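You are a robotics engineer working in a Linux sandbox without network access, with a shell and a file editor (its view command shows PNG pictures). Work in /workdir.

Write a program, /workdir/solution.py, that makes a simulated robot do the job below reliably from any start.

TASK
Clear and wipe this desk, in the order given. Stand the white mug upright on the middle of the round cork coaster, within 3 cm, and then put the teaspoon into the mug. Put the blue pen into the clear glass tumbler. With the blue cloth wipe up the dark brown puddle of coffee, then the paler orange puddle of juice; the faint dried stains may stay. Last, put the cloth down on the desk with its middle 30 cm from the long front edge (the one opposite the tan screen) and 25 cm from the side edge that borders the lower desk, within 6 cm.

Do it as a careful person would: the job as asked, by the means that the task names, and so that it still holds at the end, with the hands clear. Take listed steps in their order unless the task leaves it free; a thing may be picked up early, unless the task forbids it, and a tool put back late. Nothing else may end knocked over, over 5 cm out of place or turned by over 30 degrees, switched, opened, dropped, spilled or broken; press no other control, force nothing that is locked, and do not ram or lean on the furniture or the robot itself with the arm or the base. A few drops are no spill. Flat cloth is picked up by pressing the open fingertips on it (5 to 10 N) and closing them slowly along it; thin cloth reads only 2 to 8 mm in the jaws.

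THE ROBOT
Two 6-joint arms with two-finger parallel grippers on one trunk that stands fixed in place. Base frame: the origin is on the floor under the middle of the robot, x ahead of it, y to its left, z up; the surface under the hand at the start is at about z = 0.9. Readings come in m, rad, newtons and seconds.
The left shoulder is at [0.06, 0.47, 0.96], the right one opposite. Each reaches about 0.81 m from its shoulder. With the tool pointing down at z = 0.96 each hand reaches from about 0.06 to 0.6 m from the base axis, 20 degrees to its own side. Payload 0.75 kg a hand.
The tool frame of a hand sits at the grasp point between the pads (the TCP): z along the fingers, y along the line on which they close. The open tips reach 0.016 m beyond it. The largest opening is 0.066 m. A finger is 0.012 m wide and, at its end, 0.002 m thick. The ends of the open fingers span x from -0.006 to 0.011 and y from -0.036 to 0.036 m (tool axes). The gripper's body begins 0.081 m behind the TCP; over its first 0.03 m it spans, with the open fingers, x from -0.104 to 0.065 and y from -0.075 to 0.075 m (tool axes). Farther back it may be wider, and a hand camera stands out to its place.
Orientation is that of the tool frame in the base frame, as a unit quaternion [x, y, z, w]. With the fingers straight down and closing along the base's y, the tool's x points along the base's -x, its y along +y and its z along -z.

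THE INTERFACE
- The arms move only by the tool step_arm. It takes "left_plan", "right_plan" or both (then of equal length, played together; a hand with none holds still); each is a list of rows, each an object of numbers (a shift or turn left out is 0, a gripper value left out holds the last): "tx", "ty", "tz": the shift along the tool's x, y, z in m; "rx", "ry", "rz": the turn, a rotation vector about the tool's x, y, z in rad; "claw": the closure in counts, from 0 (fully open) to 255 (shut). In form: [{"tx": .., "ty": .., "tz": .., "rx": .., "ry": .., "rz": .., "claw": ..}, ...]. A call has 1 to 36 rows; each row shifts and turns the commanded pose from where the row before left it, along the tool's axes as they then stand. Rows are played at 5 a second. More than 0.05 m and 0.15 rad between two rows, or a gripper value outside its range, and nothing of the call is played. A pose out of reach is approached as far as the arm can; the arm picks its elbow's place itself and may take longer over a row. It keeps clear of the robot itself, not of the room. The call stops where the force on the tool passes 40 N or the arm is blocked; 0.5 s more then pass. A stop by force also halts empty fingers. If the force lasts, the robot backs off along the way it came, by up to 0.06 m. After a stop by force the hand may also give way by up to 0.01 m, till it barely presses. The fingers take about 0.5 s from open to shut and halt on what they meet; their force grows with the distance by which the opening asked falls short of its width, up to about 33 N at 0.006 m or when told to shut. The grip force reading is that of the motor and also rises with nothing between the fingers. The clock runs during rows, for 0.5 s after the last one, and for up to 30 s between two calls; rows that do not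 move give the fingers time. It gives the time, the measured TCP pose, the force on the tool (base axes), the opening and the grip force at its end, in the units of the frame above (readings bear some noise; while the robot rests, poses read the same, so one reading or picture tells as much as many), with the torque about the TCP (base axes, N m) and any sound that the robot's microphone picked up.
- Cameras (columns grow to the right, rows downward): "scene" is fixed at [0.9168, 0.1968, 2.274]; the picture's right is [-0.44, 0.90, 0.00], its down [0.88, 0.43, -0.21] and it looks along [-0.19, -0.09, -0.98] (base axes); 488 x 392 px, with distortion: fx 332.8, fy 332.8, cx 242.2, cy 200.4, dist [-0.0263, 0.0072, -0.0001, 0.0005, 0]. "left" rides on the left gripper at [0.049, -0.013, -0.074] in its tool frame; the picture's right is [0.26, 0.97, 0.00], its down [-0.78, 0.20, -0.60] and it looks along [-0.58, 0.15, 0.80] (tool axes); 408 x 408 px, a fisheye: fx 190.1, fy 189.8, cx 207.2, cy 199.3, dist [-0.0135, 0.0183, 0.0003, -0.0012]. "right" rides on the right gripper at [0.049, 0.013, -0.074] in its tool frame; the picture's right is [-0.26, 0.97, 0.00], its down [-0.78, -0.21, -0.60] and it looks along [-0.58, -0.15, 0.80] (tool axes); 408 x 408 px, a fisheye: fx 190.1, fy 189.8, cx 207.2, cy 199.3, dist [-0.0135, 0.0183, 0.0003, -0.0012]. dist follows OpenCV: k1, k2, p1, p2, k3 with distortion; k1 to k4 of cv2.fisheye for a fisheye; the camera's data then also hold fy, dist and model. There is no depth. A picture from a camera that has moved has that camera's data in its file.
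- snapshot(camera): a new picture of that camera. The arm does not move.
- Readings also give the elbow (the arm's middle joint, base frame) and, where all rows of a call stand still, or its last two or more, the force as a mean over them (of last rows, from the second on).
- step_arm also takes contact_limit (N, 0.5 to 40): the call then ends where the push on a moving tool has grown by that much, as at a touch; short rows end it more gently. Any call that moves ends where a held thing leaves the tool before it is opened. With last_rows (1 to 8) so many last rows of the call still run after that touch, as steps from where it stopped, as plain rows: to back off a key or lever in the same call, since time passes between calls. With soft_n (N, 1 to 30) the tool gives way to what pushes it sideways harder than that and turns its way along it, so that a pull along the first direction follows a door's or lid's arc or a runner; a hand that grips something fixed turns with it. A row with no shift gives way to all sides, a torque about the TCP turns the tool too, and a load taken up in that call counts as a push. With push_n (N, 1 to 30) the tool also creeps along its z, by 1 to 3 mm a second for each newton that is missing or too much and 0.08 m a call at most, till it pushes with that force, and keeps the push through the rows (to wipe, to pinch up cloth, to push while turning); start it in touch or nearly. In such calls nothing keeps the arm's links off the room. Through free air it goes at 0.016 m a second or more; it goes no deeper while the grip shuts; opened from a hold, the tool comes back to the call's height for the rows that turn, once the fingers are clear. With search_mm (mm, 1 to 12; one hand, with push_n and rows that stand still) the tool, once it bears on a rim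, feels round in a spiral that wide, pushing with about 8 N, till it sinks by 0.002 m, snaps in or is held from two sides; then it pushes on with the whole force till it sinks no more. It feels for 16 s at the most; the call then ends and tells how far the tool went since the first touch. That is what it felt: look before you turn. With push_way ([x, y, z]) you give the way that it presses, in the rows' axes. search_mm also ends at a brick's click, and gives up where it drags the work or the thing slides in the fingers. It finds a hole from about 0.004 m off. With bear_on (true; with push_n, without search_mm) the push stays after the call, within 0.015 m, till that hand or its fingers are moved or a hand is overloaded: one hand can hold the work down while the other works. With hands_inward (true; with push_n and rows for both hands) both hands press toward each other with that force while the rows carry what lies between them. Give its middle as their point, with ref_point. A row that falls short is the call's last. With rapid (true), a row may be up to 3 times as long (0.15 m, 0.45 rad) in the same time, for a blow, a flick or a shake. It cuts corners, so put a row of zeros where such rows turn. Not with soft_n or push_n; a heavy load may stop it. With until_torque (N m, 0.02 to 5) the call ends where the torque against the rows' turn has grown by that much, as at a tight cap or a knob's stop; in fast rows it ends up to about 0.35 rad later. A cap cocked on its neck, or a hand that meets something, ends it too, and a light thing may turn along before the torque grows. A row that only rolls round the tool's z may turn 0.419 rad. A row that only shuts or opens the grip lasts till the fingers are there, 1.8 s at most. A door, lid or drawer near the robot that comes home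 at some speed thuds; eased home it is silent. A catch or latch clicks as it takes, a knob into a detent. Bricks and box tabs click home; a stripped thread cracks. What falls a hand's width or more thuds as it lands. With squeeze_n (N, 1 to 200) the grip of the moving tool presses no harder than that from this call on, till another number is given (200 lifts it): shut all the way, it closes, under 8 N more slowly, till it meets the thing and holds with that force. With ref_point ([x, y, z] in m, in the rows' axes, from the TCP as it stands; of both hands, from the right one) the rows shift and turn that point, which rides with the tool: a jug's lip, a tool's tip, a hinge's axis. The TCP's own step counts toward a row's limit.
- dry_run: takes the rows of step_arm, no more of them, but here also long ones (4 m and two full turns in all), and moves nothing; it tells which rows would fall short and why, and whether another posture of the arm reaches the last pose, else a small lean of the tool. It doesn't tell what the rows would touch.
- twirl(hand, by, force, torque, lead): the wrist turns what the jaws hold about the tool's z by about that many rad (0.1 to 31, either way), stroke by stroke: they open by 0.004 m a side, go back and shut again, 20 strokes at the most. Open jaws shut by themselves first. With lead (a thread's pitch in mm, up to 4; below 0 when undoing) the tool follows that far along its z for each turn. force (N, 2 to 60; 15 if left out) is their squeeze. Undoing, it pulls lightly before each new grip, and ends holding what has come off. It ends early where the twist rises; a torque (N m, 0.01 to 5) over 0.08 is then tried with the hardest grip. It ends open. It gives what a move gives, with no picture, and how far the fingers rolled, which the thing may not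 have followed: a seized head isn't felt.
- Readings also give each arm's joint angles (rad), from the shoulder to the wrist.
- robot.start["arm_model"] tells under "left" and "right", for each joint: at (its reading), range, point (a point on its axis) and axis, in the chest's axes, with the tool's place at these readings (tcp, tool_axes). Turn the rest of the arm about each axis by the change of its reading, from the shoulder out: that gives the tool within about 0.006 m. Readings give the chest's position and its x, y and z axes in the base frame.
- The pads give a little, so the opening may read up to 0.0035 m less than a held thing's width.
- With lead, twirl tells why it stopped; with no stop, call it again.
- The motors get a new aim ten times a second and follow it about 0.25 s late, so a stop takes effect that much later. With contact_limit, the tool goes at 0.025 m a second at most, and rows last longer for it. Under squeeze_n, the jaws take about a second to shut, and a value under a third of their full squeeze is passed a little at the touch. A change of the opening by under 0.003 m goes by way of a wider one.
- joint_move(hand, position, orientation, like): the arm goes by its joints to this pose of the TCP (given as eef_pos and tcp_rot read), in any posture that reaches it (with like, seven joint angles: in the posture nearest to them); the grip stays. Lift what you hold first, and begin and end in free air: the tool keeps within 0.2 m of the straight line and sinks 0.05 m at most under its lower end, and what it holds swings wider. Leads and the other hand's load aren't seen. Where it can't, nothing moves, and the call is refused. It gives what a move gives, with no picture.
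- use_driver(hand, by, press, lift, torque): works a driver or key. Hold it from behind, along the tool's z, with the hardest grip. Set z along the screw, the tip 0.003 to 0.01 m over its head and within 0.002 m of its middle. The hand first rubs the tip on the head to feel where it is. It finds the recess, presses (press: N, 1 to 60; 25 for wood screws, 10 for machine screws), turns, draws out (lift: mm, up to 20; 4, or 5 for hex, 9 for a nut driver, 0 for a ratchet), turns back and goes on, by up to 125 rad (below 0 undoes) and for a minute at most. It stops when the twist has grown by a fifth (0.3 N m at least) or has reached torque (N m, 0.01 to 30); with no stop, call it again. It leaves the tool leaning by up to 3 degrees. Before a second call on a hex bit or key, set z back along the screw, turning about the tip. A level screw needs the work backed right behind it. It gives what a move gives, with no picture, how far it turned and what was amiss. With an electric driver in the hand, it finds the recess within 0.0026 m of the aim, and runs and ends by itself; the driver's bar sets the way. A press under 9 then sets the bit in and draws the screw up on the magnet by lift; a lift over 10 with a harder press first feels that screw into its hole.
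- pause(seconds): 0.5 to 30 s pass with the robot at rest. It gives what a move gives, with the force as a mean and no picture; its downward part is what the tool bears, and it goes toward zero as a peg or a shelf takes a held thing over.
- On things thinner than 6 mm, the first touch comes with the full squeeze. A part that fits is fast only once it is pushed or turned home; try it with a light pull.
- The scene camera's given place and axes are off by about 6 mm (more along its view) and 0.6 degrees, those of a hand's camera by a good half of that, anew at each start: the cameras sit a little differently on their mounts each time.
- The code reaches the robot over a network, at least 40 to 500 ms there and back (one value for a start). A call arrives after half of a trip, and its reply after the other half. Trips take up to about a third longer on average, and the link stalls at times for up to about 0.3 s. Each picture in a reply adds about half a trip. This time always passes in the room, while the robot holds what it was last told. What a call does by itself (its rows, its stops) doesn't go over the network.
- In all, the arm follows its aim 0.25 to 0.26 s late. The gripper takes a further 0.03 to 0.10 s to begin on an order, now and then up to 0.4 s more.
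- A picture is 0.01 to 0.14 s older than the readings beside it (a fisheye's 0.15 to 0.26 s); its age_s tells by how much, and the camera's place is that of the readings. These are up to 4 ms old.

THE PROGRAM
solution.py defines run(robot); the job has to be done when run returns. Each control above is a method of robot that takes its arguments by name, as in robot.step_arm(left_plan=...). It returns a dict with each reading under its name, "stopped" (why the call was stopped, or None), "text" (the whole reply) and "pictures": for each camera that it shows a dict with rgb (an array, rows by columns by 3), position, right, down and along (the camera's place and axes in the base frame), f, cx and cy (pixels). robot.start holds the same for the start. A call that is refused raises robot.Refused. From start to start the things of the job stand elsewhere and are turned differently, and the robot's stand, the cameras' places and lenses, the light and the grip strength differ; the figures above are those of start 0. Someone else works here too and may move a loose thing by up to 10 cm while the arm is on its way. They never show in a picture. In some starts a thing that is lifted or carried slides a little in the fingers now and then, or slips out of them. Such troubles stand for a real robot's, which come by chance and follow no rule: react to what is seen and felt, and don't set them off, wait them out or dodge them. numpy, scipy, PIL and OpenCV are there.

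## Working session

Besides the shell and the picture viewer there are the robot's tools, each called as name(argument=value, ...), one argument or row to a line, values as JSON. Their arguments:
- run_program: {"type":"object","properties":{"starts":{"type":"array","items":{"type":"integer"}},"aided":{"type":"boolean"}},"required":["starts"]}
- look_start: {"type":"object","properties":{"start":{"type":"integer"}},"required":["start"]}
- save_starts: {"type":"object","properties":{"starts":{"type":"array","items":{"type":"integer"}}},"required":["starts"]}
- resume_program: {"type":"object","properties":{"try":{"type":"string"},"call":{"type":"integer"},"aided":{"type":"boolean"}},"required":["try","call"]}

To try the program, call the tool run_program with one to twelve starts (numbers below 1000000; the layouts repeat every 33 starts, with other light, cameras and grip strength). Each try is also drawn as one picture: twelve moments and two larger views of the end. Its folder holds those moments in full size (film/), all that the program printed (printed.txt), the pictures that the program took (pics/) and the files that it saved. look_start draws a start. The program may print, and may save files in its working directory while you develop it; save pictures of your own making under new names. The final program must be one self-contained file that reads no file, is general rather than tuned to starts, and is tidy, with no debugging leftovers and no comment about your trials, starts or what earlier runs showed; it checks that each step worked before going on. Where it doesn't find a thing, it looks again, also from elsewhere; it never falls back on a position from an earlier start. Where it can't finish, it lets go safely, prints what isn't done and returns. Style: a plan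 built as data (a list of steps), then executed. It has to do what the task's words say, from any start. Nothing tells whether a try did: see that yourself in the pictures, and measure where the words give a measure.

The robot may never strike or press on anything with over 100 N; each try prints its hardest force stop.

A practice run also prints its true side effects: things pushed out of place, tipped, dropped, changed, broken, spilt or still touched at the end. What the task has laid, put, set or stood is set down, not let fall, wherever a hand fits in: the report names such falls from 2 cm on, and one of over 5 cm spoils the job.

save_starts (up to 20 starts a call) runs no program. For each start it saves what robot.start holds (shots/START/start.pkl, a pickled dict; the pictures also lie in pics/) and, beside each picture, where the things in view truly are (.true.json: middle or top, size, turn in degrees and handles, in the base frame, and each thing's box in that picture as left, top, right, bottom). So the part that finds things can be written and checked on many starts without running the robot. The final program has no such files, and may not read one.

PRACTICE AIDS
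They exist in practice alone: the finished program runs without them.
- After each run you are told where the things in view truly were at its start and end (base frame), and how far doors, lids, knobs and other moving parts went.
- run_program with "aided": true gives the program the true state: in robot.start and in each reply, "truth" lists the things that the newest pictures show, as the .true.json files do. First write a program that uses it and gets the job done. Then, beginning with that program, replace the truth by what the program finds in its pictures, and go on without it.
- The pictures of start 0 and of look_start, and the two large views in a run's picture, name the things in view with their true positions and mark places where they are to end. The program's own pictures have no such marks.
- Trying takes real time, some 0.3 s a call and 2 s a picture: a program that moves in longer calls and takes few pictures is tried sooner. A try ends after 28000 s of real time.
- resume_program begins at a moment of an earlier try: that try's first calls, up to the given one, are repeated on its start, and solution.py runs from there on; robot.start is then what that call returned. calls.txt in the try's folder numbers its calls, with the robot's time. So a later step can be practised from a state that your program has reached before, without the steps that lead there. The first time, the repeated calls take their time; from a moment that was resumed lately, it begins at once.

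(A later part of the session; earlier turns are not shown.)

```bash
cd /workdir && cat src/e_find.py
```

```text
# ---------------------------------------------------------------------------------------------
# Finding the things
# ---------------------------------------------------------------------------------------------
@dataclass
class Thing:
    """`angle` points to a mug's handle, a spoon's bowl or a pen's tip, or along a cloth."""
    xy: np.ndarray
    angle: float = 0.0
    score: float = 0.0
    outline: np.ndarray = field(default_factory=lambda: np.zeros((0, 2)))
    area: float = 0.0
    base: float = DESK_Z
    filled: bool = False

    def ends(self):
        half = heading(self.angle) * STICK_LENGTH / 2
        return self.xy - half, self.xy + half


def ramp(value, zero, one):
    return np.clip((value - zero) / (one - zero), 0, 1)


def climb(score, start, steps, rounds=4):
    """Pattern search for the nearest maximum of a score."""
    here, steps = np.array(start, float), np.diag(steps).astype(float)
    best = score(here)
    for _ in range(rounds):
        for _ in range(12):
            tries = np.vstack([here + steps, here - steps])
            values = [score(t) for t in tries]
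            if max(values) <= best:
                break
            here, best = tries[int(np.argmax(values))], max(values)
        steps /= 2
    return here, best


def spread(image, kernel):
    """Weighted mean of an image under a kernel, at every cell."""
    return cv2.filter2D(image.astype(np.float32), -1, (kernel / kernel.sum()).astype(np.float32),
                        borderType=cv2.BORDER_CONSTANT)


def ring(grid, inner, outer):
    reach = int(outer / grid.cell) + 1
    radius = np.hypot(*np.mgrid[-reach:reach + 1, -reach:reach + 1]) * grid.cell
    return ramp(radius, inner - grid.cell, inner) * ramp(radius, outer + grid.cell, outer)


def cup_points(thing, radius=MUG_RADIUS, handle=False):
    rim = thing.xy + radius * circle(16)
    if handle:
        rim = thing.xy + np.array([[r, s] for r in (0.035, 0.078) for s in (-0.008, 0.008)]) @ \
            np.array([heading(thing.angle), leftward(heading(thing.angle))])
    return np.vstack([at_height(rim, thing.base + 0.015 * handle), at_height(rim, thing.base + MUG_HEIGHT)])


def cup_room(cup):
    """Points around a cup and whatever may lean in it."""
    return np.vstack([cup_points(cup), at_height(cup.xy + 0.055 * circle(12), cup.base + STICK_LENGTH)])


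def on_coaster(view, mug):
    """Where a mug that the view shows stands, given that the coaster raises it."""
    rim, base = view.project(at_height(mug.xy, mug.base + MUG_HEIGHT)), DESK_Z + COASTER_HEIGHT
    return replace(mug, xy=view.on_plane(rim, base + MUG_HEIGHT), base=base)


class Survey:
    """Looks for things in one picture, over the desk or only near where a thing was. What has been
    found is blotted out, so that it is not taken for something else."""

    def __init__(self, view, desk, near=None):
        self.view, self.desk, self.base = view, desk, near.base if near else DESK_Z
        if near is None:
            corners = desk.place(np.array([-0.06, -0.06, 1.05, 1.05]),
                                 np.array([-0.06, 0.6, -0.06, 0.6]))
            self.grid = Grid(corners.min(0), corners.max(0), 0.0025)
        else:
            self.grid = Grid.around(near.xy, 0.19, 0.002)
        self.inset = desk.inset(self.grid.xy)
        self.tone, self.seen = view.top(self.grid)
        self.taken, self.wet = np.zeros((2, *view.seen.shape), np.uint8)
        self.cover, self.vacant = None, self.inset > 0
        self.on_desk = morph(desk.inset(view.on_plane()) > 0.002, cv2.MORPH_ERODE, 2)

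    def cells(self, metres):
        return metres / self.grid.cell

    def blot(self, points, margin=0.006):
        self.taken |= morph(self.view.outline_of(points), cv2.MORPH_DILATE,
                            min(margin / self.view.grain(points.mean(0)), 12))

    def blot_thing(self, name, thing):
        if name in ("mug", "tumbler"):
            self.blot(cup_points(thing), 0.002)
            self.vacant &= self.grid.distance(thing.xy) > 0.07
            if thing.filled:
                self.blot(cup_room(thing))
            if name == "mug":
                self.blot(cup_points(thing, handle=True), 0.005)
                self.cover = thing if thing.base > DESK_Z else on_coaster(self.view, thing)
        elif name in ("pen", "spoon"):
            self.blot(at_height(thing.ends(), DESK_Z + 0.005), 0.011)
            if name == "spoon":
                bowl = thing.xy + 0.048 * heading(thing.angle)
                self.blot(at_height(bowl + 0.018 * circle(8), DESK_Z + 0.005))
        elif name == "cloth":
            self.blot(np.vstack([at_height(thing.outline, DESK_Z + z) for z in (0.0, 0.03)]), 0.012)
            self.vacant &= ~morph(self.grid.fill(thing.outline), cv2.MORPH_DILATE, self.cells(0.02))
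        else:
            self.blot(at_height(thing.outline, DESK_Z + 0.003))
            if name in PUDDLES:
                self.wet |= self.view.outline_of(at_height(thing.xy + 1.3 * (thing.outline - thing.xy), DESK_Z))

    def free(self, z=DESK_Z):
        """Cells of that level which show and are not blotted out."""
        taken, seen = self.view.top(self.grid, z, self.taken)
        return seen & (taken < 0.5)

    def usable(self, region=None):
        """Pixels that show a part of the desk, or of another region, that is not blotted out."""
        return ((self.on_desk if region is None else region) & self.view.seen & (self.taken == 0)).astype(np.float32)

    def patches(self, mask):
        """The connected patches of a mask, with their bays filled, as things; the largest first."""
        found = []
        for contour in cv2.findContours(mask.astype(np.uint8), cv2.RETR_EXTERNAL,
                                        cv2.CHAIN_APPROX_NONE)[0]:
            filled = cv2.fillConvexPoly(np.zeros(mask.shape, np.uint8), cv2.convexHull(contour), 1)
            contour = cv2.findContours(filled, cv2.RETR_EXTERNAL, cv2.CHAIN_APPROX_NONE)[0][0]
            m = cv2.moments(contour)
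            if m["m00"] > 0:
                centre = self.grid.low + np.array([m["m10"], m["m01"]]) / m["m00"] * self.grid.cell
                angle = 0.5 * np.arctan2(2 * m["mu11"], m["mu20"] - m["mu02"])
                found.append(Thing(centre, angle, 1.0, self.grid.low + contour[:, 0] * self.grid.cell,
                                   m["m00"] * self.grid.cell ** 2))
        return sorted(found, key=lambda thing: -thing.area)

    def detail(self):
        """The picture's fine marks: its tone less the tone of the surroundings."""
        spot = at_height(self.grid.xy.mean((0, 1)), DESK_Z)
        size = 2 * int(np.clip(0.022 / self.view.grain(spot), 3, 30)) + 1
        coded = np.clip(self.view.tone * (100, 200, 200) + 128, 0, 255).astype(np.uint8)
        wide = np.clip((cv2.medianBlur(coded, size) - 128.0) / (100, 200, 200),
                       (-0.35, -0.04, -0.04), (0.2, 0.04, 0.04))
        return (self.view.tone - wide).astype(np.float32)

    def cloth(self):
        blue = self.seen & (self.tone[..., 1] < -0.5) & (self.inset > -0.05)
        blue = morph(blue, cv2.MORPH_CLOSE, self.cells(0.004))
        blue &= morph(blue | ~self.seen, cv2.MORPH_OPEN, self.cells(0.011))
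        found = self.patches(blue)
        return found[0] if found and found[0].area > 0.0015 else None

    def coaster(self):
        return self.bare_coaster() or (self.cover and self.covered_coaster(self.cover))

    def covered_coaster(self, mug):
        """The disc that best explains the cork which shows around a mug's foot."""
        grid, level = Grid.around(mug.xy, 0.115, 0.0015), DESK_Z + COASTER_HEIGHT - 0.001
        china = self.view.outline_of(cup_points(mug)) | self.view.outline_of(cup_points(mug, handle=True))
        beside = self.view.seen & self.on_desk & (china == 0) & (self.wet == 0)
        cork = ramp(self.view.tone[..., 1], 0.04, 0.2) * ramp(self.view.tone[..., 0], -1.2, -0.9)
        votes, _ = self.view.top(grid, level, (cork - 0.3) * beside)
        area = spread(votes, ring(grid, 0, COASTER_RADIUS - 0.001)) * np.pi * COASTER_RADIUS ** 2
        xy, best = grid.peak(area * (grid.distance(mug.xy) < 0.06))
        return Thing(xy, 0.0, best * 1e3, xy + COASTER_RADIUS * circle(32)) if best > 4e-5 else None

    def bare_coaster(self):
        cork = ramp(self.view.tone[..., 1], 0.15, 0.35) * ramp(self.view.tone[..., 0], -0.65, -0.45)
        level = DESK_Z + COASTER_HEIGHT
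        cork, usable = (cork * self.usable()).astype(np.float32), self.usable()
        flat, free = (self.view.top(self.grid, level, image)[0] for image in (cork, usable))
        kernel = ring(self.grid, 0.02, 0.048)
        xy, fill = self.grid.peak(spread(flat, kernel) / (spread(free, kernel) + 0.2) * (self.inset > 0.02))
        if fill < 0.4:
            return None
        spokes = circle(48)[:, None] * np.array([-0.004, -0.002, 0.002, 0.004])[:, None]

        def border(xy):
            points = at_height(xy + COASTER_RADIUS * circle(48)[:, None] + spokes, level - 0.002)
            drop = np.maximum(self.view.at(points, cork)[0] @ (0.5, 0.5, -0.5, -0.5), 0)
            shown = self.view.at(points, usable)[0][:, 1:].min(1)
            return (drop * shown).sum() / (shown.sum() + 10)

        starts = xy + np.vstack([[0, 0], 0.008 * circle(8), 0.016 * circle(12)])
        xy, score = climb(border, max(starts, key=border), (0.004, 0.004))
        return Thing(xy, 0.0, score, xy + COASTER_RADIUS * circle(32)) if score > 0.2 else None

    def puddles(self):
        """The coffee and the juice; either may be None."""
        wet = self.free() & (self.tone[..., 1] > 0.42) & (self.inset > 0.004)
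        found = dict.fromkeys(PUDDLES)
        for patch in self.patches(morph(wet, cv2.MORPH_CLOSE, self.cells(0.006))):
            inside = wet & (self.grid.distance(patch.xy) < 0.02)
            if patch.area > 4e-4 and inside.any():
                name = "coffee" if np.median(self.tone[inside, 0]) < -0.7 else "juice"
                found[name] = found[name] or patch
        return found

    def mug(self):
        view, free = self.view, (self.view.seen & (self.taken == 0)).astype(np.float32)
        light, warmth = view.tone[..., 0], view.tone[..., 1]
        white = (ramp(warmth, -0.015, -0.07) * ramp(warmth, -0.5, -0.35) * ramp(light, -0.6, -0.35)).astype(np.float32)
        shade = ramp(light, 0.1, -0.4) * ramp(warmth, -0.5, -0.35)

        def share(image, inner, outer, unseen):
            """The mean over what shows of a ring at the rim's level; what is hidden tends to `unseen`."""
            shown, total = (spread(view.top(self.grid, self.base + MUG_HEIGHT, layer)[0], ring(self.grid, inner, outer))
                            for layer in (free, image * free))
            return (total + 0.15 * unseen) / (shown + 0.15)

        rough = (share(white, 0.034, 0.038, 0) - 0.6 * share(white, 0.045, 0.051, 0)) * \
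            share(shade, 0, 0.03, 0.5) * self.vacant
        fits = []
        for _ in range(6):
            xy, fill = self.grid.peak(rough)
            near = self.grid.distance(xy) < 0.04
            if fill > 0.04:
                starts = self.grid.xy[::2, ::2][(near & (rough > 0.6 * fill))[::2, ::2]]
                xy, score = climb(self.rim_match, max([xy, *starts], key=self.rim_match), (0.002, 0.002), 3)
                fits.append(Thing(xy, 0.0, score * np.sqrt(fill), base=self.base))
            rough = rough * ~near
        mug = max(fits, key=lambda fit: fit.score, default=None)
        return replace(mug, angle=self.handle(mug.xy)) if mug and mug.score > 0.09 else None

    def rim_match(self, xy):
        """How well the picture shows a mug's pale, thin rim around this spot."""
        level = self.base + MUG_HEIGHT
        step = max(0.0045, 1.6 * self.view.grain(at_height(xy, level)))
        radii = MUG_RADIUS - MUG_WALL / 2 + np.array([-step, 0, step])
        tone, seen = self.view.at(at_height(xy + circle(48)[:, None] * radii[:, None], level))
        inner = np.clip(tone[:, 1, 0] - tone[:, 0, 0], -0.1, 0.2)
        outer = np.clip(tone[:, 1, 0] - tone[:, 2, 0] + tone[:, 2, 1] - tone[:, 1, 1], -0.1, 0.2)
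        pale = ramp(tone[:, 1, 0], -0.6, -0.3) * ramp(np.abs(tone[:, 1, 1] + 0.15), 0.25, 0.15)
        shown = seen.all(1)
        return (shown * pale * (inner + outer + 2 * np.minimum(inner, outer))).sum() / (0.6 * shown.sum() + 9.6)

    def handle(self, xy):
        """The direction in which a mug's handle stands out: a pale strip with duller ground on
        both sides, or else hidden behind the body."""
        view, loop = self.view, np.array([[0.05, 0.079], [0.057, 0.079], [0.064, 0.075], [0.07, 0.066], [0.073, 0.055]])
        flat = xy + circle(72)[:, None] * loop[:, :1]
        points = at_height(flat, self.base) + loop[:, 1:] * UP
        across = np.cross(at_height(circle(72), 0), unit(points.mean((0, 1)) - view.pose.p))
        across *= (0.009 + view.grain(points[0, 0])) / np.linalg.norm(across, axis=1, keepdims=True)
        tone, seen = view.at(points + np.array([0, 1, -1])[:, None, None, None] * across[:, None])
        pale = np.clip(tone[..., 0], -0.25, 0.3) - 3 * np.clip(tone[..., 1], -0.12, 0.02)
        strip = np.clip(pale[0] - 0.75 * pale[1:].max(0) - 0.25 * pale[1:].min(0), -0.1, 0.35)
        behind = (view.at(points, self.view.outline_of(cup_points(Thing(xy, base=self.base))))[0] > 0.5) & \
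            (circle(72) @ unit(view.pose.p[:2] - xy) < -0.3)[:, None]
        total = np.where(behind | ~seen.all(0), 0.05, strip * ramp(tone[0, ..., 1], -0.35, -0.25)).mean(1)
        return float(wrap(np.argmax(total + 0.5 * (np.roll(total, 1) + np.roll(total, -1))) * np.pi / 36))

    def tumbler(self):
        view, level = self.view, DESK_Z + GLASS_HEIGHT
        marks = ramp(-self.detail()[..., 0], 0.02, 0.12).astype(np.float32)
        usable = self.usable()

        def ring_score(z, radius):
            dark, use = (view.top(self.grid, z, image)[0] for image in (marks * usable, usable))
            means = [spread(dark, k) / (spread(use, k) + 0.2) for k in
                     (ring(self.grid, r - 0.0008, r + 0.0008) for r in radius + np.array([-0.008, 0, 0.008]))]
            return means[1] - 0.5 * (means[0] + means[2])

        rough = ring_score(level, GLASS_RADIUS - 0.001) + 0.5 * ring_score(DESK_Z + 0.012, 0.027)
        xy, score = self.grid.peak(rough * self.vacant)
        if score < 0.25:
            return None
        soft = blur(marks * usable, 0.7)
        rim = (GLASS_RADIUS - 0.001) * circle(64)
        xy, _ = climb(lambda xy: view.at(at_height(xy + rim, level), soft)[0].mean(), xy, (0.001, 0.001), 2)
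        return Thing(xy, 0.0, score)

    def stick(self, parts, least):
        """The best match of a long thing, given as (image, weight, points along and across it)."""
        level = DESK_Z + 0.005
        parts = [(image.astype(np.float32), weight, points) for image, weight, points in parts]
        maps = [blur(self.view.top(self.grid, level, image)[0], self.cells(0.0015)) for image, _, _ in parts]

        def turned(points, angle):
            return points @ np.array([heading(angle), leftward(heading(angle))])

        def match(state):
            return sum(weight * self.view.at(at_height(state[:2] + turned(points, state[2]), level),
                                             image)[0].mean() for image, weight, points in parts)

        marked = (blur(maps[0], self.cells(0.008)) * (self.inset > 0))[::2, ::2]
        centres = self.grid.xy[::2, ::2].reshape(-1, 2)[np.argsort(marked, axis=None)[-700:]]
        peaks = []
        for angle in np.radians(np.arange(0, 360, 5)):
            total = sum(weight * sample(flat, self.grid.index(centres[:, None] + turned(points, angle))).mean(1)
                        for flat, (_, weight, points) in zip(maps, parts))
            peaks.append((total.max(), *centres[total.argmax()], angle))
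        fits = [climb(match, peak[1:], (0.003, 0.003, 0.04), 3) for peak in sorted(peaks)[-4:]]
        state, score = max(fits, key=lambda fit: fit[1])
        return Thing(state[:2], float(wrap(state[2])), score) if score > least else None

    def pen(self):
        light, warmth = self.view.tone[..., 0], self.view.tone[..., 1]
        blue = ramp(warmth, -0.15, -0.6) * self.usable(morph(self.on_desk, cv2.MORPH_DILATE, 4))
        dark = ramp(light, -0.2, -0.8) * np.maximum(self.usable(), blue)
        return self.stick([(blue, 0.6, strip(-0.066, 0.018, 0.002)), (dark, 0.5, strip(-0.066, 0.06, 0.002)),
                           (blue, -0.15, strip(0.03, 0.06, 0.002)),
                           (np.maximum(blue, dark), -0.8, np.vstack([
                               strip(-0.06, 0.06, 0.015), strip(-0.086, -0.078, 0.002),
                               strip(0.074, 0.082, 0.002)]))], 0.25)

    def spoon(self):
        light, warmth, _ = np.moveaxis(self.detail(), -1, 0)
        steel = ramp(np.hypot(light / 0.3, np.minimum(warmth, 0) / 0.12), 0.15, 1.0) * \
            ramp(np.abs(warmth), 0.45, 0.25) * self.usable()
        bowl = np.vstack([circle(12) * (0.017, 0.01), circle(6) * (0.008, 0.005)]) + (0.048, 0)
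        around = np.vstack([strip(-0.07, 0.014, 0.014), strip(-0.086, -0.078, 0.002),
                            (circle(16) * (0.031, 0.023) + (0.048, 0))[np.r_[0:7, 10:16]]])
        return self.stick([(steel, 0.6, strip(-0.067, 0.026, 0.0015)), (steel, 0.4, bowl),
                           (steel, -1.0, around)], 0.3)


def strip(start, end, half_width):
    return np.array([[s, w] for s in np.arange(start, end + 1e-6, 0.004) for w in (-half_width, half_width)])


def change_at(before, after, cup):
    """By how much (in square metres of a plain mark) a cup's inside and the space above it differ
    between two pictures of the fixed camera."""
    region = after.outline_of(cup_room(cup)) & before.seen & after.seen
    change = blur(after.tone[..., 0] - before.tone[..., 0], 0.6)
    return float((ramp(np.abs(change - blur(change, 3)), 0.06, 0.2) * region).sum()) * after.grain(at_height(cup.xy, 1)) ** 2


def mug_edges(eye):
    """The curves along which a mug shows edges to an eye, in the mug's axes. The near lip comes
    first, and each runs with the china on the same side."""
    toward, width = bearing(eye), np.arccos(min(MUG_RADIUS / norm(eye[:2]), 0.9))
    near = heading(toward + width * np.linspace(-1, 1, 14)).T
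    far = -heading(toward + (np.pi - width) * np.linspace(-1, 1, 14)).T
    left, right = (np.linspace(at_height(MUG_RADIUS * near[i], 0.01), at_height(MUG_RADIUS * near[i], MUG_HEIGHT - 0.002), 14)
                   for i in (0, -1))
    lip = at_height((MUG_RADIUS - 0.0035 * (eye[2] > MUG_HEIGHT)) * near, MUG_HEIGHT)
    return np.array([lip[::-1], at_height(MUG_RADIUS * near, 0.006), left[::-1], right,
                     at_height(MUG_RADIUS * far, MUG_HEIGHT - 0.002)])


def held_mug(view, tool, expected):
    """The pose of a mug in the hand whose camera took the picture; None if it does not show.
    From the expected pose it may have slid, and swung about the pinch."""
    pinch, seen = tool.apply((0.004, 0, 0.004)), view.seen.astype(np.float32)
    light, warmth = view.tone[..., 0], view.tone[..., 1]
    china = blur(ramp(warmth, 0.08, 0.0) * ramp(warmth, -0.45, -0.3) * ramp(light, -1.1, -0.7), 1)

    def posed(state):
        R = rotation(state[2:])
        return Pose(pinch + R @ (expected.p - pinch) + state[0] * UP + state[1] * tool.R[:, 1], R @ expected.R)

    def match(slopes, state):
        pose = posed(state)
        uv = view.project(pose.apply(mug_edges(pose.inverse().apply(view.pose.p))))
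        along = np.gradient(uv, axis=1)
        length = np.linalg.norm(along, axis=-1) + 1e-9
        along /= length[..., None]
        inward, slope = along[..., ::-1] * (1, -1), sample(slopes, uv).reshape(*uv.shape, 2)
        across, lengthwise = (np.linalg.norm((way[..., None] * slope).sum(-2), axis=-1) for way in (inward, along))
        weight = np.vstack([2 * length[:1], (length * sample(seen, uv))[1:]])
        edge = (across - 1.5 * lengthwise).clip(0) / (across + 1) * sample(china, uv + 4 * inward)
        return (weight * edge).sum() / (weight.sum() + 100) - 0.015 * norm(state / (0.015, 0.005, 0.2, 0.2, 0.2)) ** 2

    coarse, fine = (partial(match, gain * np.dstack(np.gradient(blur(view.tone[..., :2] * (1, 1.5), sigma), axis=(1, 0))))
                    for sigma, gain in ((3.0, 200), (1.2, 100)))
    starts = np.random.default_rng(0).normal((-0.003, 0, 0, 0, 0), (0.01, 0.002, 0.1, 0.1, 0.2), (1500, 5))
    steps = np.array([0.003, 0.002, 0.04, 0.04, 0.06])
    fits = [climb(fine, climb(coarse, start, steps, 2)[0], steps / 3, 2) for start in sorted(starts, key=coarse)[-10:]]
    state, score = max(fits, key=lambda fit: fit[1])
    return posed(state) if score > 0.22 else None


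SOUGHT = ("cloth", "mug", "coaster", "puddles", "pen", "tumbler", "spoon")


def find_things(view, desk, names=SOUGHT, known=None, near=None):
    """The things of these names that a picture shows, beside those that are known."""
    survey, things = Survey(view, desk, near), {}
    for name, thing in (known or {}).items():
        survey.blot_thing(name, thing)
    for name in names:
        found = getattr(survey, name)()
        for key, thing in (found if name == "puddles" else {name: found}).items():
            if thing is not None:
                things[key] = thing
                survey.blot_thing(key, thing)
    mug, coaster = things.get("mug"), things.get("coaster") or (known or {}).get("coaster")
    if mug and coaster and norm(mug.xy - coaster.xy) < COASTER_RADIUS:
        things["mug"] = on_coaster(view, mug)
    return things
```

```bash
cd /workdir && cat src/a_geom.py src/c_cam.py src/h_room.py
```

```text
"""Clear and wipe the desk: mug onto the coaster, spoon into the mug, pen into the tumbler,
wipe up the coffee and then the juice, and lay the cloth down at its place."""
from collections import Counter
from contextlib import suppress
from dataclasses import dataclass, field, replace
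from functools import cache, partial
from itertools import product

import cv2
import numpy as np
from scipy.spatial.transform import Rotation

# ---------------------------------------------------------------------------------------------
# Sizes (m) and weights (N)
# ---------------------------------------------------------------------------------------------
DESK_Z = 0.9
MUG_RADIUS, MUG_HEIGHT, MUG_WALL = 0.039, 0.095, 0.004
GLASS_RADIUS, GLASS_HEIGHT = 0.039, 0.092
COASTER_RADIUS, COASTER_HEIGHT = 0.05, 0.006
STICK_LENGTH = 0.141
CLOTH_FROM_FRONT, CLOTH_FROM_SIDE = 0.30, 0.25
WEIGHTS = {"mug": 3.3, "tumbler": 2.0}
PUDDLES = ("coffee", "juice")

TIP = 0.016
FULL_GAP = 0.066
UP = np.array([0.0, 0.0, 1.0])


# ---------------------------------------------------------------------------------------------
# Geometry
# ---------------------------------------------------------------------------------------------
def rotation(vector):
    return Rotation.from_rotvec(vector).as_matrix()


def turn_of(matrix):
    return Rotation.from_matrix(matrix).as_rotvec()


def about_x(angle):
    c, s = np.cos(angle), np.sin(angle)
    return np.array([[1, 0, 0], [0, c, -s], [0, s, c]])


def about_y(angle):
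    c, s = np.cos(angle), np.sin(angle)
    return np.array([[c, 0, s], [0, 1, 0], [-s, 0, c]])


def about_z(angle):
    c, s = np.cos(angle), np.sin(angle)
    return np.array([[c, -s, 0], [s, c, 0], [0, 0, 1]])


def norm(vector):
    return float(np.linalg.norm(vector))


def unit(vector):
    return np.asarray(vector, float) / max(norm(vector), 1e-9)


def heading(angle):
    return np.array([np.cos(angle), np.sin(angle)])


def bearing(vector):
    return float(np.arctan2(vector[1], vector[0]))


def leftward(vector):
    return np.array([-vector[1], vector[0]])


def wrap(angle):
    return (angle + np.pi) % (2 * np.pi) - np.pi


def at_height(xy, z):
    """Points of the plane (last axis: x, y) as points in space."""
    xy = np.asarray(xy, float)[..., :2]
    return np.concatenate([xy, np.full(xy.shape[:-1] + (1,), float(z))], -1)


def circle(count):
    return heading(np.arange(count) * 2 * np.pi / count).T


def to_segment(points, a, b):
    """Distance of points from the segment from a to b."""
    along = np.clip((points - a) @ (b - a) / max(norm(b - a) ** 2, 1e-12), 0, 1)
    return np.linalg.norm(points - a - np.asarray(along)[..., None] * (b - a), axis=-1)


@dataclass
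class Pose:
    p: np.ndarray
    R: np.ndarray

    def __matmul__(self, other):
        return Pose(self.p + self.R @ other.p, self.R @ other.R)

    def inverse(self):
        return Pose(-self.R.T @ self.p, self.R.T)

    def apply(self, points):
        return np.asarray(points, float) @ self.R.T + self.p

    def moved(self, shift, turn=(0, 0, 0)):
        """Shifted, and turned about its own origin, both along the base's axes."""
        return Pose(self.p + shift, rotation(turn) @ self.R)


# ---------------------------------------------------------------------------------------------
# Pictures
# ---------------------------------------------------------------------------------------------
def blur(image, sigma):
    return cv2.GaussianBlur(image.astype(np.float32), (0, 0), sigma)


def blur_within(image, weight, sigma, floor=1e-3):
    """Blur that takes in only the weighted pixels."""
    weight = weight.astype(np.float32)
    if image.ndim == 3:
        return blur(image * weight[..., None], sigma) / (blur(weight, sigma)[..., None] + floor)
    return blur(image * weight, sigma) / (blur(weight, sigma) + floor)


def disc(radius):
    size = 2 * max(int(round(radius)), 1) + 1
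    return cv2.getStructuringElement(cv2.MORPH_ELLIPSE, (size, size))


def morph(mask, operation, radius):
    return cv2.morphologyEx(mask.astype(np.uint8), operation, disc(radius)) > 0


def sample(image, uv):
    """Bilinear samples of an image at pixels (last axis: column, row); 0 outside."""
    flat = np.asarray(uv, np.float32).reshape(-1, 2)
    padded = np.resize(flat, (-(-len(flat) // 512), 512, 2))
    values = cv2.remap(image.astype(np.float32, copy=False), padded, None, cv2.INTER_LINEAR)
    return values.reshape((-1,) + image.shape[2:])[:len(flat)].reshape(
        np.shape(uv)[:-1] + image.shape[2:])


class Grid:
    """A square-celled map of a level plane: columns run along x, rows along y."""

    def __init__(self, low, high, cell):
        self.low, self.cell = np.asarray(low, float), cell
        xs, ys = (np.arange(a, b, cell) for a, b in zip(low, high))
        self.xy = np.stack(np.meshgrid(xs, ys), -1)

    @classmethod
    def around(cls, centre, reach, cell):
        return cls(np.asarray(centre)[:2] - reach, np.asarray(centre)[:2] + reach, cell)

    def index(self, xy):
        return (np.asarray(xy) - self.low) / self.cell

    def distance(self, xy):
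        return np.linalg.norm(self.xy - xy, axis=-1)

    def fill(self, outline):
        hull = cv2.convexHull(self.index(outline).round().astype(np.int32))
        return cv2.fillConvexPoly(np.zeros(self.xy.shape[:2], np.uint8), hull, 1) > 0

    def peak(self, score):
        at = np.unravel_index(np.argmax(score), score.shape)
        return self.xy[at].copy(), float(score[at])


class View:
    """One picture with its lens and pose. `tone` holds lightness, warmth and greenness as
    logarithms relative to the bare desk; `seen` is false where the robot hides the room."""

    def __init__(self, picture):
        self.rgb = np.asarray(picture["rgb"])
        u, _, vt = np.linalg.svd(np.array([picture[k] for k in ("right", "down", "along")]).T)
        self.pose = Pose(np.array(picture["position"], float), u @ vt)
        self.focal = np.array([picture["f"], picture.get("fy", picture["f"])])
        self.centre = np.array([picture["cx"], picture["cy"]])
        self.dist = np.array(list(picture.get("dist", [])) + [0.0] * 5)
        self.fisheye = picture.get("model") == "fisheye"
        rows, columns = self.rgb.shape[:2]
        self.pixels = np.stack(np.meshgrid(np.arange(columns), np.arange(rows)), -1).astype(float)
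        self.seen = np.ones((rows, columns), bool)
        if self.fisheye:
            lit = morph(self.rgb.max(-1) > 12, cv2.MORPH_OPEN, 2)
            radius = np.linalg.norm(self.pixels - self.centre, axis=-1)
            self.seen = radius < radius[lit].max() - 6
        r, g, b = np.moveaxis(np.log(self.rgb.astype(np.float32) + 10), -1, 0)
        self.colour = np.dstack([0.3 * r + 0.55 * g + 0.15 * b, r - b, g - (r + b) / 2])
        self.tone = self.rays = None

    def lens(self, points):
        x, y, z = np.moveaxis(points, -1, 0)
        k = self.dist
        if self.fisheye:
            r = np.hypot(x, y) + 1e-12
            angle = np.arctan2(r, z)
            a2 = np.minimum(angle ** 2, 2.0)
            gain = angle * (1 + a2 * (k[0] + a2 * (k[1] + a2 * (k[2] + a2 * k[3])))) / r
            return np.stack([x * gain, y * gain], -1) * self.focal + self.centre
        z = np.maximum(z, 1e-3)
        x, y = x / z, y / z
        r2 = np.minimum(x * x + y * y, 2.0)
        gain = 1 + r2 * (k[0] + r2 * (k[1] + r2 * k[4]))
        return np.stack([x * gain + 2 * k[2] * x * y + k[3] * (r2 + 2 * x * x),
                         y * gain + 2 * k[3] * x * y + k[2] * (r2 + 2 * y * y)],
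                        -1) * self.focal + self.centre

    def project(self, points):
        return self.lens((np.asarray(points, float) - self.pose.p) @ self.pose.R)

    def own_rays(self, uv):
        """Unit rays through pixels, in the camera's own axes."""
        wanted = (np.asarray(uv, float) - self.centre) / self.focal
        flat = wanted.copy()
        for _ in range(5):
            r = np.linalg.norm(flat, axis=-1, keepdims=True) + 1e-12
            angle = r if self.fisheye else np.arctan(r)
            rays = np.concatenate([flat / r * np.sin(angle), np.cos(angle)], -1)
            flat = flat + wanted - (self.lens(rays) - self.centre) / self.focal
        return rays

    def on_plane(self, uv=None, z=DESK_Z):
        """Where pixels (all of them, if none are given) look at a level plane."""
        if uv is None and self.rays is None:
            self.rays = self.own_rays(self.pixels)
        rays = (self.rays if uv is None else self.own_rays(uv)) @ self.pose.R.T
        reach = (z - self.pose.p[2]) / np.minimum(rays[..., 2:], -1e-3)
        return self.pose.p[:2] + rays[..., :2] * reach

    def at(self, points, image=None):
        """An image's values (the tone, if none is given) at points, and which of them show."""
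        uv = self.project(points)
        return sample(self.tone if image is None else image, uv), sample(self.seen, uv) > 0.99

    def top(self, grid, z=DESK_Z, image=None):
        return self.at(at_height(grid.xy, z), image)

    def grain(self, point):
        """About how many metres a pixel spans there."""
        return norm(point - self.pose.p) / self.focal[0]

    def outline_of(self, points):
        """The pixels within the convex outline of these points."""
        hull = cv2.convexHull(self.project(points).round().astype(np.int32))
        return cv2.fillConvexPoly(np.zeros(self.seen.shape, np.uint8), hull, 1) > 0

    def hide(self, points, margin):
        self.seen &= ~morph(self.outline_of(points), cv2.MORPH_DILATE, margin)

    def balance(self, desk=None):
        """Work out the tone, taking the bare desk's smoothly varying colour as zero."""
        small = cv2.blur(self.colour, (3, 3))[::4, ::4]
        xy = self.on_plane(self.pixels[::4, ::4])
        usable = self.seen[::4, ::4] & (np.linalg.norm(xy - (0.45, 0), axis=-1) < 1.1)
        if desk is not None and (usable & (desk.inset(xy) > 0.02)).sum() > 100:
            usable &= desk.inset(xy) > 0.02
        light = usable & (small[..., 0] > np.percentile(small[usable, 0], 85) - 0.3)
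        bare = np.zeros_like(small) + np.median(small[light], axis=0)
        for sigma, slack in ((30, 0.3), (12, 0.2), (6, 0.12), (4, 0.09)):
            off = small - bare
            plain = usable & (np.abs(off[..., 0]) < slack) & \
                (np.hypot(off[..., 1], off[..., 2]) < 0.03 + 0.15 * slack)
            bare += blur_within(off, plain, sigma, 0.03)
        self.tone = self.colour - sample(np.pad(bare, ((0, 1), (0, 1), (0, 0)), "edge"),
                                         self.pixels / 4)
        return self


# The hand's shape in tool axes. A finger's y counts outward from its inner face.
FINGER_TIP = np.array([[x, y, z] for xs, depth, z in (((-0.0015, 0.009), 0.002, TIP),
                                                      ((-0.01, 0.0225), 0.023, -0.045))
                       for x in xs for y in (0, depth)])
FINGER_ROOT = np.array([[x, y, z] for x in (-0.012, 0.025) for y in (0, 0.03)
                        for z in (-0.041, -0.075)])
HAND_BODY = [np.array(list(product(*sides))) for sides in (
    ((-0.03, 0.03), (-0.075, 0.075), (-0.075, -0.115)), ((-0.104, 0.065), (-0.028, 0.028), (-0.075, -0.13)))]
BALL = np.array([unit((x, y, z)) for x in (-1, 0, 1) for y in (-1, 0, 1) for z in (-1, 0, 1)
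                 if (x, y, z) != (0, 0, 0)])


def finger_parts(gap):
    return [(part + (0, gap / 2, 0)) * (1, sign, 1)
            for part in (FINGER_TIP, FINGER_ROOT) for sign in (1, -1)]


def with_edges(corners):
    """Corners with points along the lines between them, for lenses that bend lines."""
    shares = np.linspace(0, 1, 5)[:, None, None, None]
    return (corners[:, None] + shares * (corners - corners[:, None])).reshape(-1, 3)


def hide_arm(view, side, q, gap):
    """Mask an arm that the picture shows from outside."""
    elbow, wrist, tool = chain(side, q)
    shoulder = SHOULDER[side]
    links = ((shoulder - 0.06 * UP, shoulder, 0.075), (shoulder, elbow, 0.065),
             (elbow, wrist, 0.055), (wrist, tool.apply((0, 0, -0.11)), 0.05))
    for a, b, radius in links:
        view.hide(np.vstack([a + radius * BALL, b + radius * BALL]), 3)
    for part in HAND_BODY:
        view.hide(tool.apply(part), 2)
    for part in finger_parts(gap):
        view.hide(tool.apply(part), 2)


def hide_own_hand(view, tool, gap, margin):
    """Mask the fingers and the rail in the picture of that hand's camera."""
    for part in finger_parts(gap):
        view.hide(tool.apply(with_edges(part)), margin)
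    rays = view.own_rays(view.pixels[::4, ::4]) @ view.pose.R.T @ tool.R
    ahead = (rays[..., 2] > -0.2 * rays[..., 0]).astype(np.float32)
    view.seen &= sample(ahead, np.minimum(view.pixels / 4, np.array(ahead.shape[::-1]) - 1)) > 0.5


# ---------------------------------------------------------------------------------------------
# Keeping clear of the room
# ---------------------------------------------------------------------------------------------
BODY_POINTS = np.array([[x, y, z] for x, half_width, depths in (
    (-0.104, 0.025, (-0.09, -0.125)), (-0.065, 0.025, (-0.095, -0.13)), (-0.03, 0.072, (-0.078, -0.11)),
    (0.03, 0.072, (-0.078, -0.11)), (0.062, 0.022, (-0.068, -0.088)))
    for y in np.linspace(-half_width, half_width, 5) for z in depths])
LOOSE_HEIGHT = 0.15


def finger_points(gap):
    tip, root = np.split(FINGER_TIP, 2)
    shape = np.vstack([tip + share * (root - tip) for share in (0, 0.3, 0.65, 1)]) + (0, gap / 2, 0)
    return np.vstack([shape, shape * (1, -1, 1)])


class Room:
    """The desk's top, its two screens, and upright posts that stand for the things on it.
    `misses` are the tool's poses at which a grip has failed."""

    def __init__(self, desk, things, without=(), misses=()):
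        self.desk, self.misses, posts = desk, misses, [(9.0, 9.0, 0.0, 0.0)]
        for name, thing in things.items():
            if name in without:
                continue
            if name in ("mug", "tumbler"):
                posts.append((*thing.xy, MUG_RADIUS, MUG_HEIGHT))
                if thing.filled:
                    posts.append((*thing.xy, 0.06, LOOSE_HEIGHT))
            if name == "mug":
                posts.append((*(thing.xy + 0.06 * heading(thing.angle)), 0.018, 0.085))
            elif name in ("pen", "spoon"):
                posts += [(*xy, 0.008, 0.012) for xy in np.linspace(*thing.ends(), 8)]
            elif name == "cloth":
                posts += [(*(xy + 0.02 * unit(thing.xy - xy)), 0.02, 0.03) for xy in thing.outline[::12]]
        self.posts = np.array(posts)

    def gaps(self, points):
        """How far points are from the screens and posts."""
        z = points[:, 2] - DESK_Z
        beside = np.linalg.norm(points[:, None, :2] - self.posts[:, :2], axis=-1) - self.posts[:, 2]
        above = z[:, None] - self.posts[:, 3]
        posts = np.where(np.minimum(beside, above) > 0, np.hypot(beside, above), np.maximum(beside, above))
        side, front = self.desk.measure(points[:, :2])
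        divider = np.linalg.norm(np.maximum([np.abs(side + 0.03) - 0.035, 0.42 - front, z - 0.18], 0), axis=0)
        return np.min([posts.min(1), divider, 0.75 - front, np.maximum(0.97 - side, z - 0.3)], 0)

    def clearance(self, side, q, gap, load=None, touching=False):
        """The least distance of an arm from the room. `load` holds points in tool axes;
        with `touching`, the fingers and the load may come down to the desk's top."""
        elbow, wrist, tool = chain(side, q)
        links = np.vstack([np.linspace(elbow, wrist, 7), tool.apply([(0, 0, -0.16)])])
        low = finger_points(gap) if load is None else np.vstack([finger_points(gap), load])
        points = np.vstack([links, tool.apply(BODY_POINTS), tool.apply(low)])
        heights = points[:, 2] - DESK_Z
        if touching:
            heights[-len(low):] = 1.0
        distances = np.minimum(self.gaps(points), heights)
        return float(min(distances[:len(links)].min() - 0.04, distances[len(links):].min()))

    def route(self, side, start, end, gap, load=None, margin=0.035):
        """Joint waypoints from one posture to another, arched as high as it takes."""
        shares = np.linspace(0, 1, 25)
        ends = [self.clearance(side, q, gap, load) for q in (start, end)]
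        wanted = np.minimum(margin, np.minimum(ends[0] + 0.1 * shares, ends[1] + 0.1 * shares[::-1]) - 0.003)
        best, best_slack = None, -np.inf
        for arch in (0.0, 0.08, 0.16, 0.3, 0.45, 0.6):
            path = start + shares[:, None] * (end - start)
            path[:, 1] -= arch * np.sin(np.pi * shares).clip(0) ** 0.6
            slack = min(self.clearance(side, q, gap, load) - least for q, least in zip(path, wanted))
            if slack >= 0:
                return path
            if slack > best_slack:
                best, best_slack = path, slack
        if best_slack < -0.5 * margin:
            raise Setback(f"no free way for the {side} arm")
        return best
```

```bash
cd /workdir && ls runs | tail -14; ls runs/021_start68; grep -E "PLAN|PRINT|held" runs/021_start68/log.txt | cut -c1-220 | head -50; cat exp/settle.py; cat exp/feas7.py
```

```text
020_start76
020_start77
021_start100
021_start109
021_start68
021_start71
021_start78
021_start79
021_start80
021_start82
021_start86
021_start87
021_start91
021_start93
calls.pkl
calls.txt
film
film.png
log.txt
pics
printed.txt
solution.py
views.pkl
PLAN mug insert right cost 2.86 tilt 56 [ 1.07  0.64  1.13 -0.81  0.63  1.03] -> [ 0.68  0.8   0.87  0.21  0.41 -0.26] cpu 3.0
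       held mug off [23 16 -3] {'centre': [0.497, 0.034, 0.961], 'yaw': -29.0, 'tilt': 13, 'foot_top_z': [0.903, 1.018]}
       held mug off [23 17 -4] {'centre': [0.495, 0.035, 0.965], 'yaw': -29.0, 'tilt': 13, 'foot_top_z': [0.907, 1.023]}
       held mug off [17 21 -1] {'centre': [0.577, 0.018, 0.976], 'yaw': -14.0, 'tilt': 19, 'foot_top_z': [0.913, 1.04]}
       held mug off [21 20 15] {'centre': [0.573, 0.022, 0.985], 'yaw': -13.0, 'tilt': 18, 'foot_top_z': [0.919, 1.051]}
       held mug off [25 23 19] {'centre': [0.615, 0.007, 0.989], 'yaw': -14.0, 'tilt': 21, 'foot_top_z': [0.921, 1.057]}
       held mug off [25 22 19] {'centre': [0.646, -0.007, 0.989], 'yaw': -12.0, 'tilt': 20, 'foot_top_z': [0.922, 1.057]}
       held mug off [28 31 19] {'centre': [0.679, -0.009, 0.988], 'yaw': -3.0, 'tilt': 20, 'foot_top_z': [0.92, 1.056]}
       held mug off [36 31 15] {'centre': [0.676, -0.017, 0.986], 'yaw': -13.0, 'tilt': 20, 'foot_top_z': [0.919, 1.053]}
       held mug off [26 33 15] {'centre': [0.679, -0.009, 0.984], 'yaw': -1.0, 'tilt': 18, 'foot_top_z': [0.917, 1.05]}
       held mug off [25 32 21] {'centre': [0.675, -0.005, 0.99], 'yaw': 0.0, 'tilt': 19, 'foot_top_z': [0.922, 1.057]}
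       held mug off [25 31 20] {'centre': [0.674, -0.006, 0.99], 'yaw': -1.0, 'tilt': 19, 'foot_top_z': [0.922, 1.058]}
       held mug off [25 31 19] {'centre': [0.682, -0.028, 0.99], 'yaw': -1.0, 'tilt': 19, 'foot_top_z': [0.923, 1.058]}
       held mug off [25 32 20] {'centre': [0.683, -0.028, 0.991], 'yaw': -1.0, 'tilt': 19, 'foot_top_z': [0.924, 1.059]}
       held mug off [25 32 20] {'centre': [0.683, -0.029, 0.99], 'yaw': -1.0, 'tilt': 19, 'foot_top_z': [0.923, 1.058]}
       held mug off [24 31 20] {'centre': [0.683, -0.029, 0.996], 'yaw': -1.0, 'tilt': 19, 'foot_top_z': [0.928, 1.064]}
       held mug off [24 32 21] {'centre': [0.675, -0.009, 0.988], 'yaw': 0.0, 'tilt': 19, 'foot_top_z': [0.92, 1.055]}
       held mug off [25 32 21] {'centre': [0.675, -0.008, 0.987], 'yaw': 0.0, 'tilt': 19, 'foot_top_z': [0.92, 1.055]}
       held mug off [36 35 18] {'centre': [0.67, -0.012, 0.987], 'yaw': -9.0, 'tilt': 19, 'foot_top_z': [0.919, 1.054]}
PRINT While trying to stand the mug on the coaster: the coaster does not stay in its place
       held mug off [35 40 15] {'centre': [0.512, 0.059, 0.984], 'yaw': -5.0, 'tilt': 18, 'foot_top_z': [0.918, 1.05]}
       held mug off [33 36 18] {'centre': [0.509, 0.061, 0.988], 'yaw': -4.0, 'tilt': 19, 'foot_top_z': [0.92, 1.056]}
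       held mug off [27 33 16] {'centre': [0.511, 0.057, 0.97], 'yaw': -4.0, 'tilt': 18, 'foot_top_z': [0.904, 1.036]}
       held mug off [28 33 15] {'centre': [0.513, 0.057, 0.962], 'yaw': -4.0, 'tilt': 18, 'foot_top_z': [0.896, 1.028]}
       held mug off [27 32 16] {'centre': [0.513, 0.057, 0.959], 'yaw': -4.0, 'tilt': 18, 'foot_top_z': [0.893, 1.025]}
       held mug off [27 33 15] {'centre': [0.514, 0.058, 0.959], 'yaw': -4.0, 'tilt': 18, 'foot_top_z': [0.893, 1.025]}
PLAN mug insert right cost 2.60 tilt 56 [ 0.94  0.72  0.99  0.04  0.46 -0.05] -> [ 0.63  0.78  0.9   0.61  0.49 -0.75] cpu 1.9
       held mug off [ 7 18 -5] {'centre': [0.522, 0.092, 0.967], 'yaw': 27.0, 'tilt': 8, 'foot_top_z': [0.912, 1.023]}
       held mug off [ 1 -8  1] {'centre': [0.522, 0.1, 0.975], 'yaw': 27.0, 'tilt': 0, 'foot_top_z': [0.927, 1.023]}
       held mug off [-1 -7 -1] {'centre': [0.578, 0.037, 0.971], 'yaw': 17.0, 'tilt': 6, 'foot_top_z': [0.917, 1.025]}
       held mug off [-1 -8  0] {'centre': [0.603, 0.008, 0.978], 'yaw': 17.0, 'tilt': 4, 'foot_top_z': [0.925, 1.031]}
       held mug off [-2 -7  1] {'centre': [0.623, -0.016, 0.977], 'yaw': 17.0, 'tilt': 5, 'foot_top_z': [0.924, 1.029]}
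       held mug off [ 0 -8  0] {'centre': [0.646, -0.041, 0.975], 'yaw': 17.0, 'tilt': 4, 'foot_top_z': [0.922, 1.027]}
       held mug off [ 1 -8  0] {'centre': [0.647, -0.036, 0.969], 'yaw': 19.0, 'tilt': 4, 'foot_top_z': [0.917, 1.021]}
       held mug off [ 1 -8  0] {'centre': [0.651, -0.034, 0.963], 'yaw': 19.0, 'tilt': 4, 'foot_top_z': [0.911, 1.015]}
       held mug off [ 1 -8 -1] {'centre': [0.651, -0.032, 0.959], 'yaw': 20.0, 'tilt': 4, 'foot_top_z': [0.906, 1.011]}
       held mug off [ 0 -8 -1] {'centre': [0.651, -0.03, 0.957], 'yaw': 20.0, 'tilt': 4, 'foot_top_z': [0.904, 1.009]}
       held mug off [ 0 -9 -1] {'centre': [0.652, -0.03, 0.957], 'yaw': 20.0, 'tilt': 5, 'foot_top_z': [0.904, 1.01]}
PLANNED spoon relay left cost 1.38 tilt 25 [ 0.58  0.7   1.04  0.26  1.04 -0.64] -> [ 0.78  0.79  0.88  0.38  1.24 -1.05]
       held spoon off [ 5 -5  0] {'centre': [0.546, 0.106, 0.968], 'yaw': 116.0, 'tilt': 1, 'foot_top_z': [0.96, 0.977]}
       held spoon off [ 2 -6  2] {'centre': [0.442, -0.005, 0.945], 'yaw': 79.0, 'tilt': 1, 'foot_top_z': [0.937, 0.952]}
       held spoon off [ 2 -6  3] {'centre': [0.443, -0.009, 0.918], 'yaw': 79.0, 'tilt': 1, 'foot_top_z': [0.91, 0.925]}
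       held spoon off [ 1 -6  2] {'centre': [0.442, -0.011, 0.907], 'yaw': 80.0, 'tilt': 0, 'foot_top_z': [0.9, 0.914]}
       held spoon off [ 1 -6  2] {'centre': [0.442, -0.011, 0.907], 'yaw': 80.0, 'tilt': 0, 'foot_top_z': [0.9, 0.914]}
PLANNED spoon insert right cost 0.77 tilt 12 [ 0.8   0.65  1.08  0.13  1.24 -0.68] -> [0.55 0.7  1.14 1.68 0.38 1.37]
       held spoon off [ 6 -4  1] {'centre': [0.443, -0.02, 0.969], 'yaw': 82.0, 'tilt': 3, 'foot_top_z': [0.96, 0.977]}
       held spoon off [ 4 -5 -3] {'centre': [0.604, -0.079, 1.1], 'yaw': 170.0, 'tilt': 89, 'foot_top_z': [1.03, 1.171]}
       held spoon off [ 4 -3 -3] {'centre': [0.639, -0.028, 1.087], 'yaw': 175.0, 'tilt': 89, 'foot_top_z': [1.017, 1.157]}
       held spoon off [ 4 -5 -4] {'centre': [0.637, -0.03, 1.0], 'yaw': 158.0, 'tilt': 90, 'foot_top_z': [0.93, 1.07]}
       held spoon off [ 3 -6 -4] {'centre': [0.638, -0.03, 0.983], 'yaw': 172.0, 'tilt': 89, 'foot_top_z': [0.913, 1.053]}
exec(open('/workdir/dev.py').read())
rows=[]
for pat in ('019_*','020_*','021_*'):
  last=None
  for r in records(pat,lambda r:r['load']=='mug' and r['tag'].endswith('take/check_hold/steady_mug/hand_view')):
    side,hp,hR,gp,gR=r['grip']
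    if last==(r['run'],tuple(gp)): continue
    last=(r['run'],tuple(gp))
    tool=forward(side,r['arms'][side][0]);t=r['truth']['mug'];m0=Thing(**r['things']['mug']) if 'mug' in r['things'] else None
    tilt=np.degrees(np.arccos(-gR[2,2]));az=bearing(-gR[:,0]) if abs(gR[2,0])<0.01 else bearing(gR[:,2])
    f=heading(az);C=calls(r['run'].replace('/','_start'))
    # true yaw before the grip
    y0=[x for x in records(r['run'].replace('/','_start')) if x['call']<r['call'] and x['load'] is None][-1]['truth']['mug']
    way=np.sign(leftward(f)@(np.array(y0['centre'][:2])-gp[:2]))
    d=np.array(t['centre'][:2])-0.019*heading(np.radians(t['yaw']))-(np.array(y0['centre'][:2])-0.019*heading(np.radians(y0['yaw'])))-(tool.p-gp)[:2]
    rows.append((pat[:3]=='021',round(tilt),r['run'],way,round(r['arms'][side][1]*1e3,1),'pitch',t['tilt'],'twist',-way*(t['yaw']-y0['yaw']),'fwd',round(d@f*1e3),'in',round(way*d@leftward(f)*1e3),'dz',round((t['centre'][2]-y0['centre'][2]-(tool.p-gp)[2])*1e3)))
for r in sorted(rows): print(*r)
__name__='x';exec(open('/workdir/exp/feas.py').read())
o=[]
for s in range(33):
    D,F=true_things(s);t=time.time()
    g=plan_mug(Room(D,F,('mug',)),F['mug'],F['coaster'])
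    m=g.delivery[1]@g.held
    o.append(f"{s}:{d2(g)} r{int(g.grasp.R[2,0]>0.01)} q{joints_for(g.side,g.delivery[1])[2]:.2f} l{np.degrees(np.arccos(min(m.R[2,2],1))):.0f}")
for i in range(0,33,5): print(' | '.join(o[i:i+5]))
```

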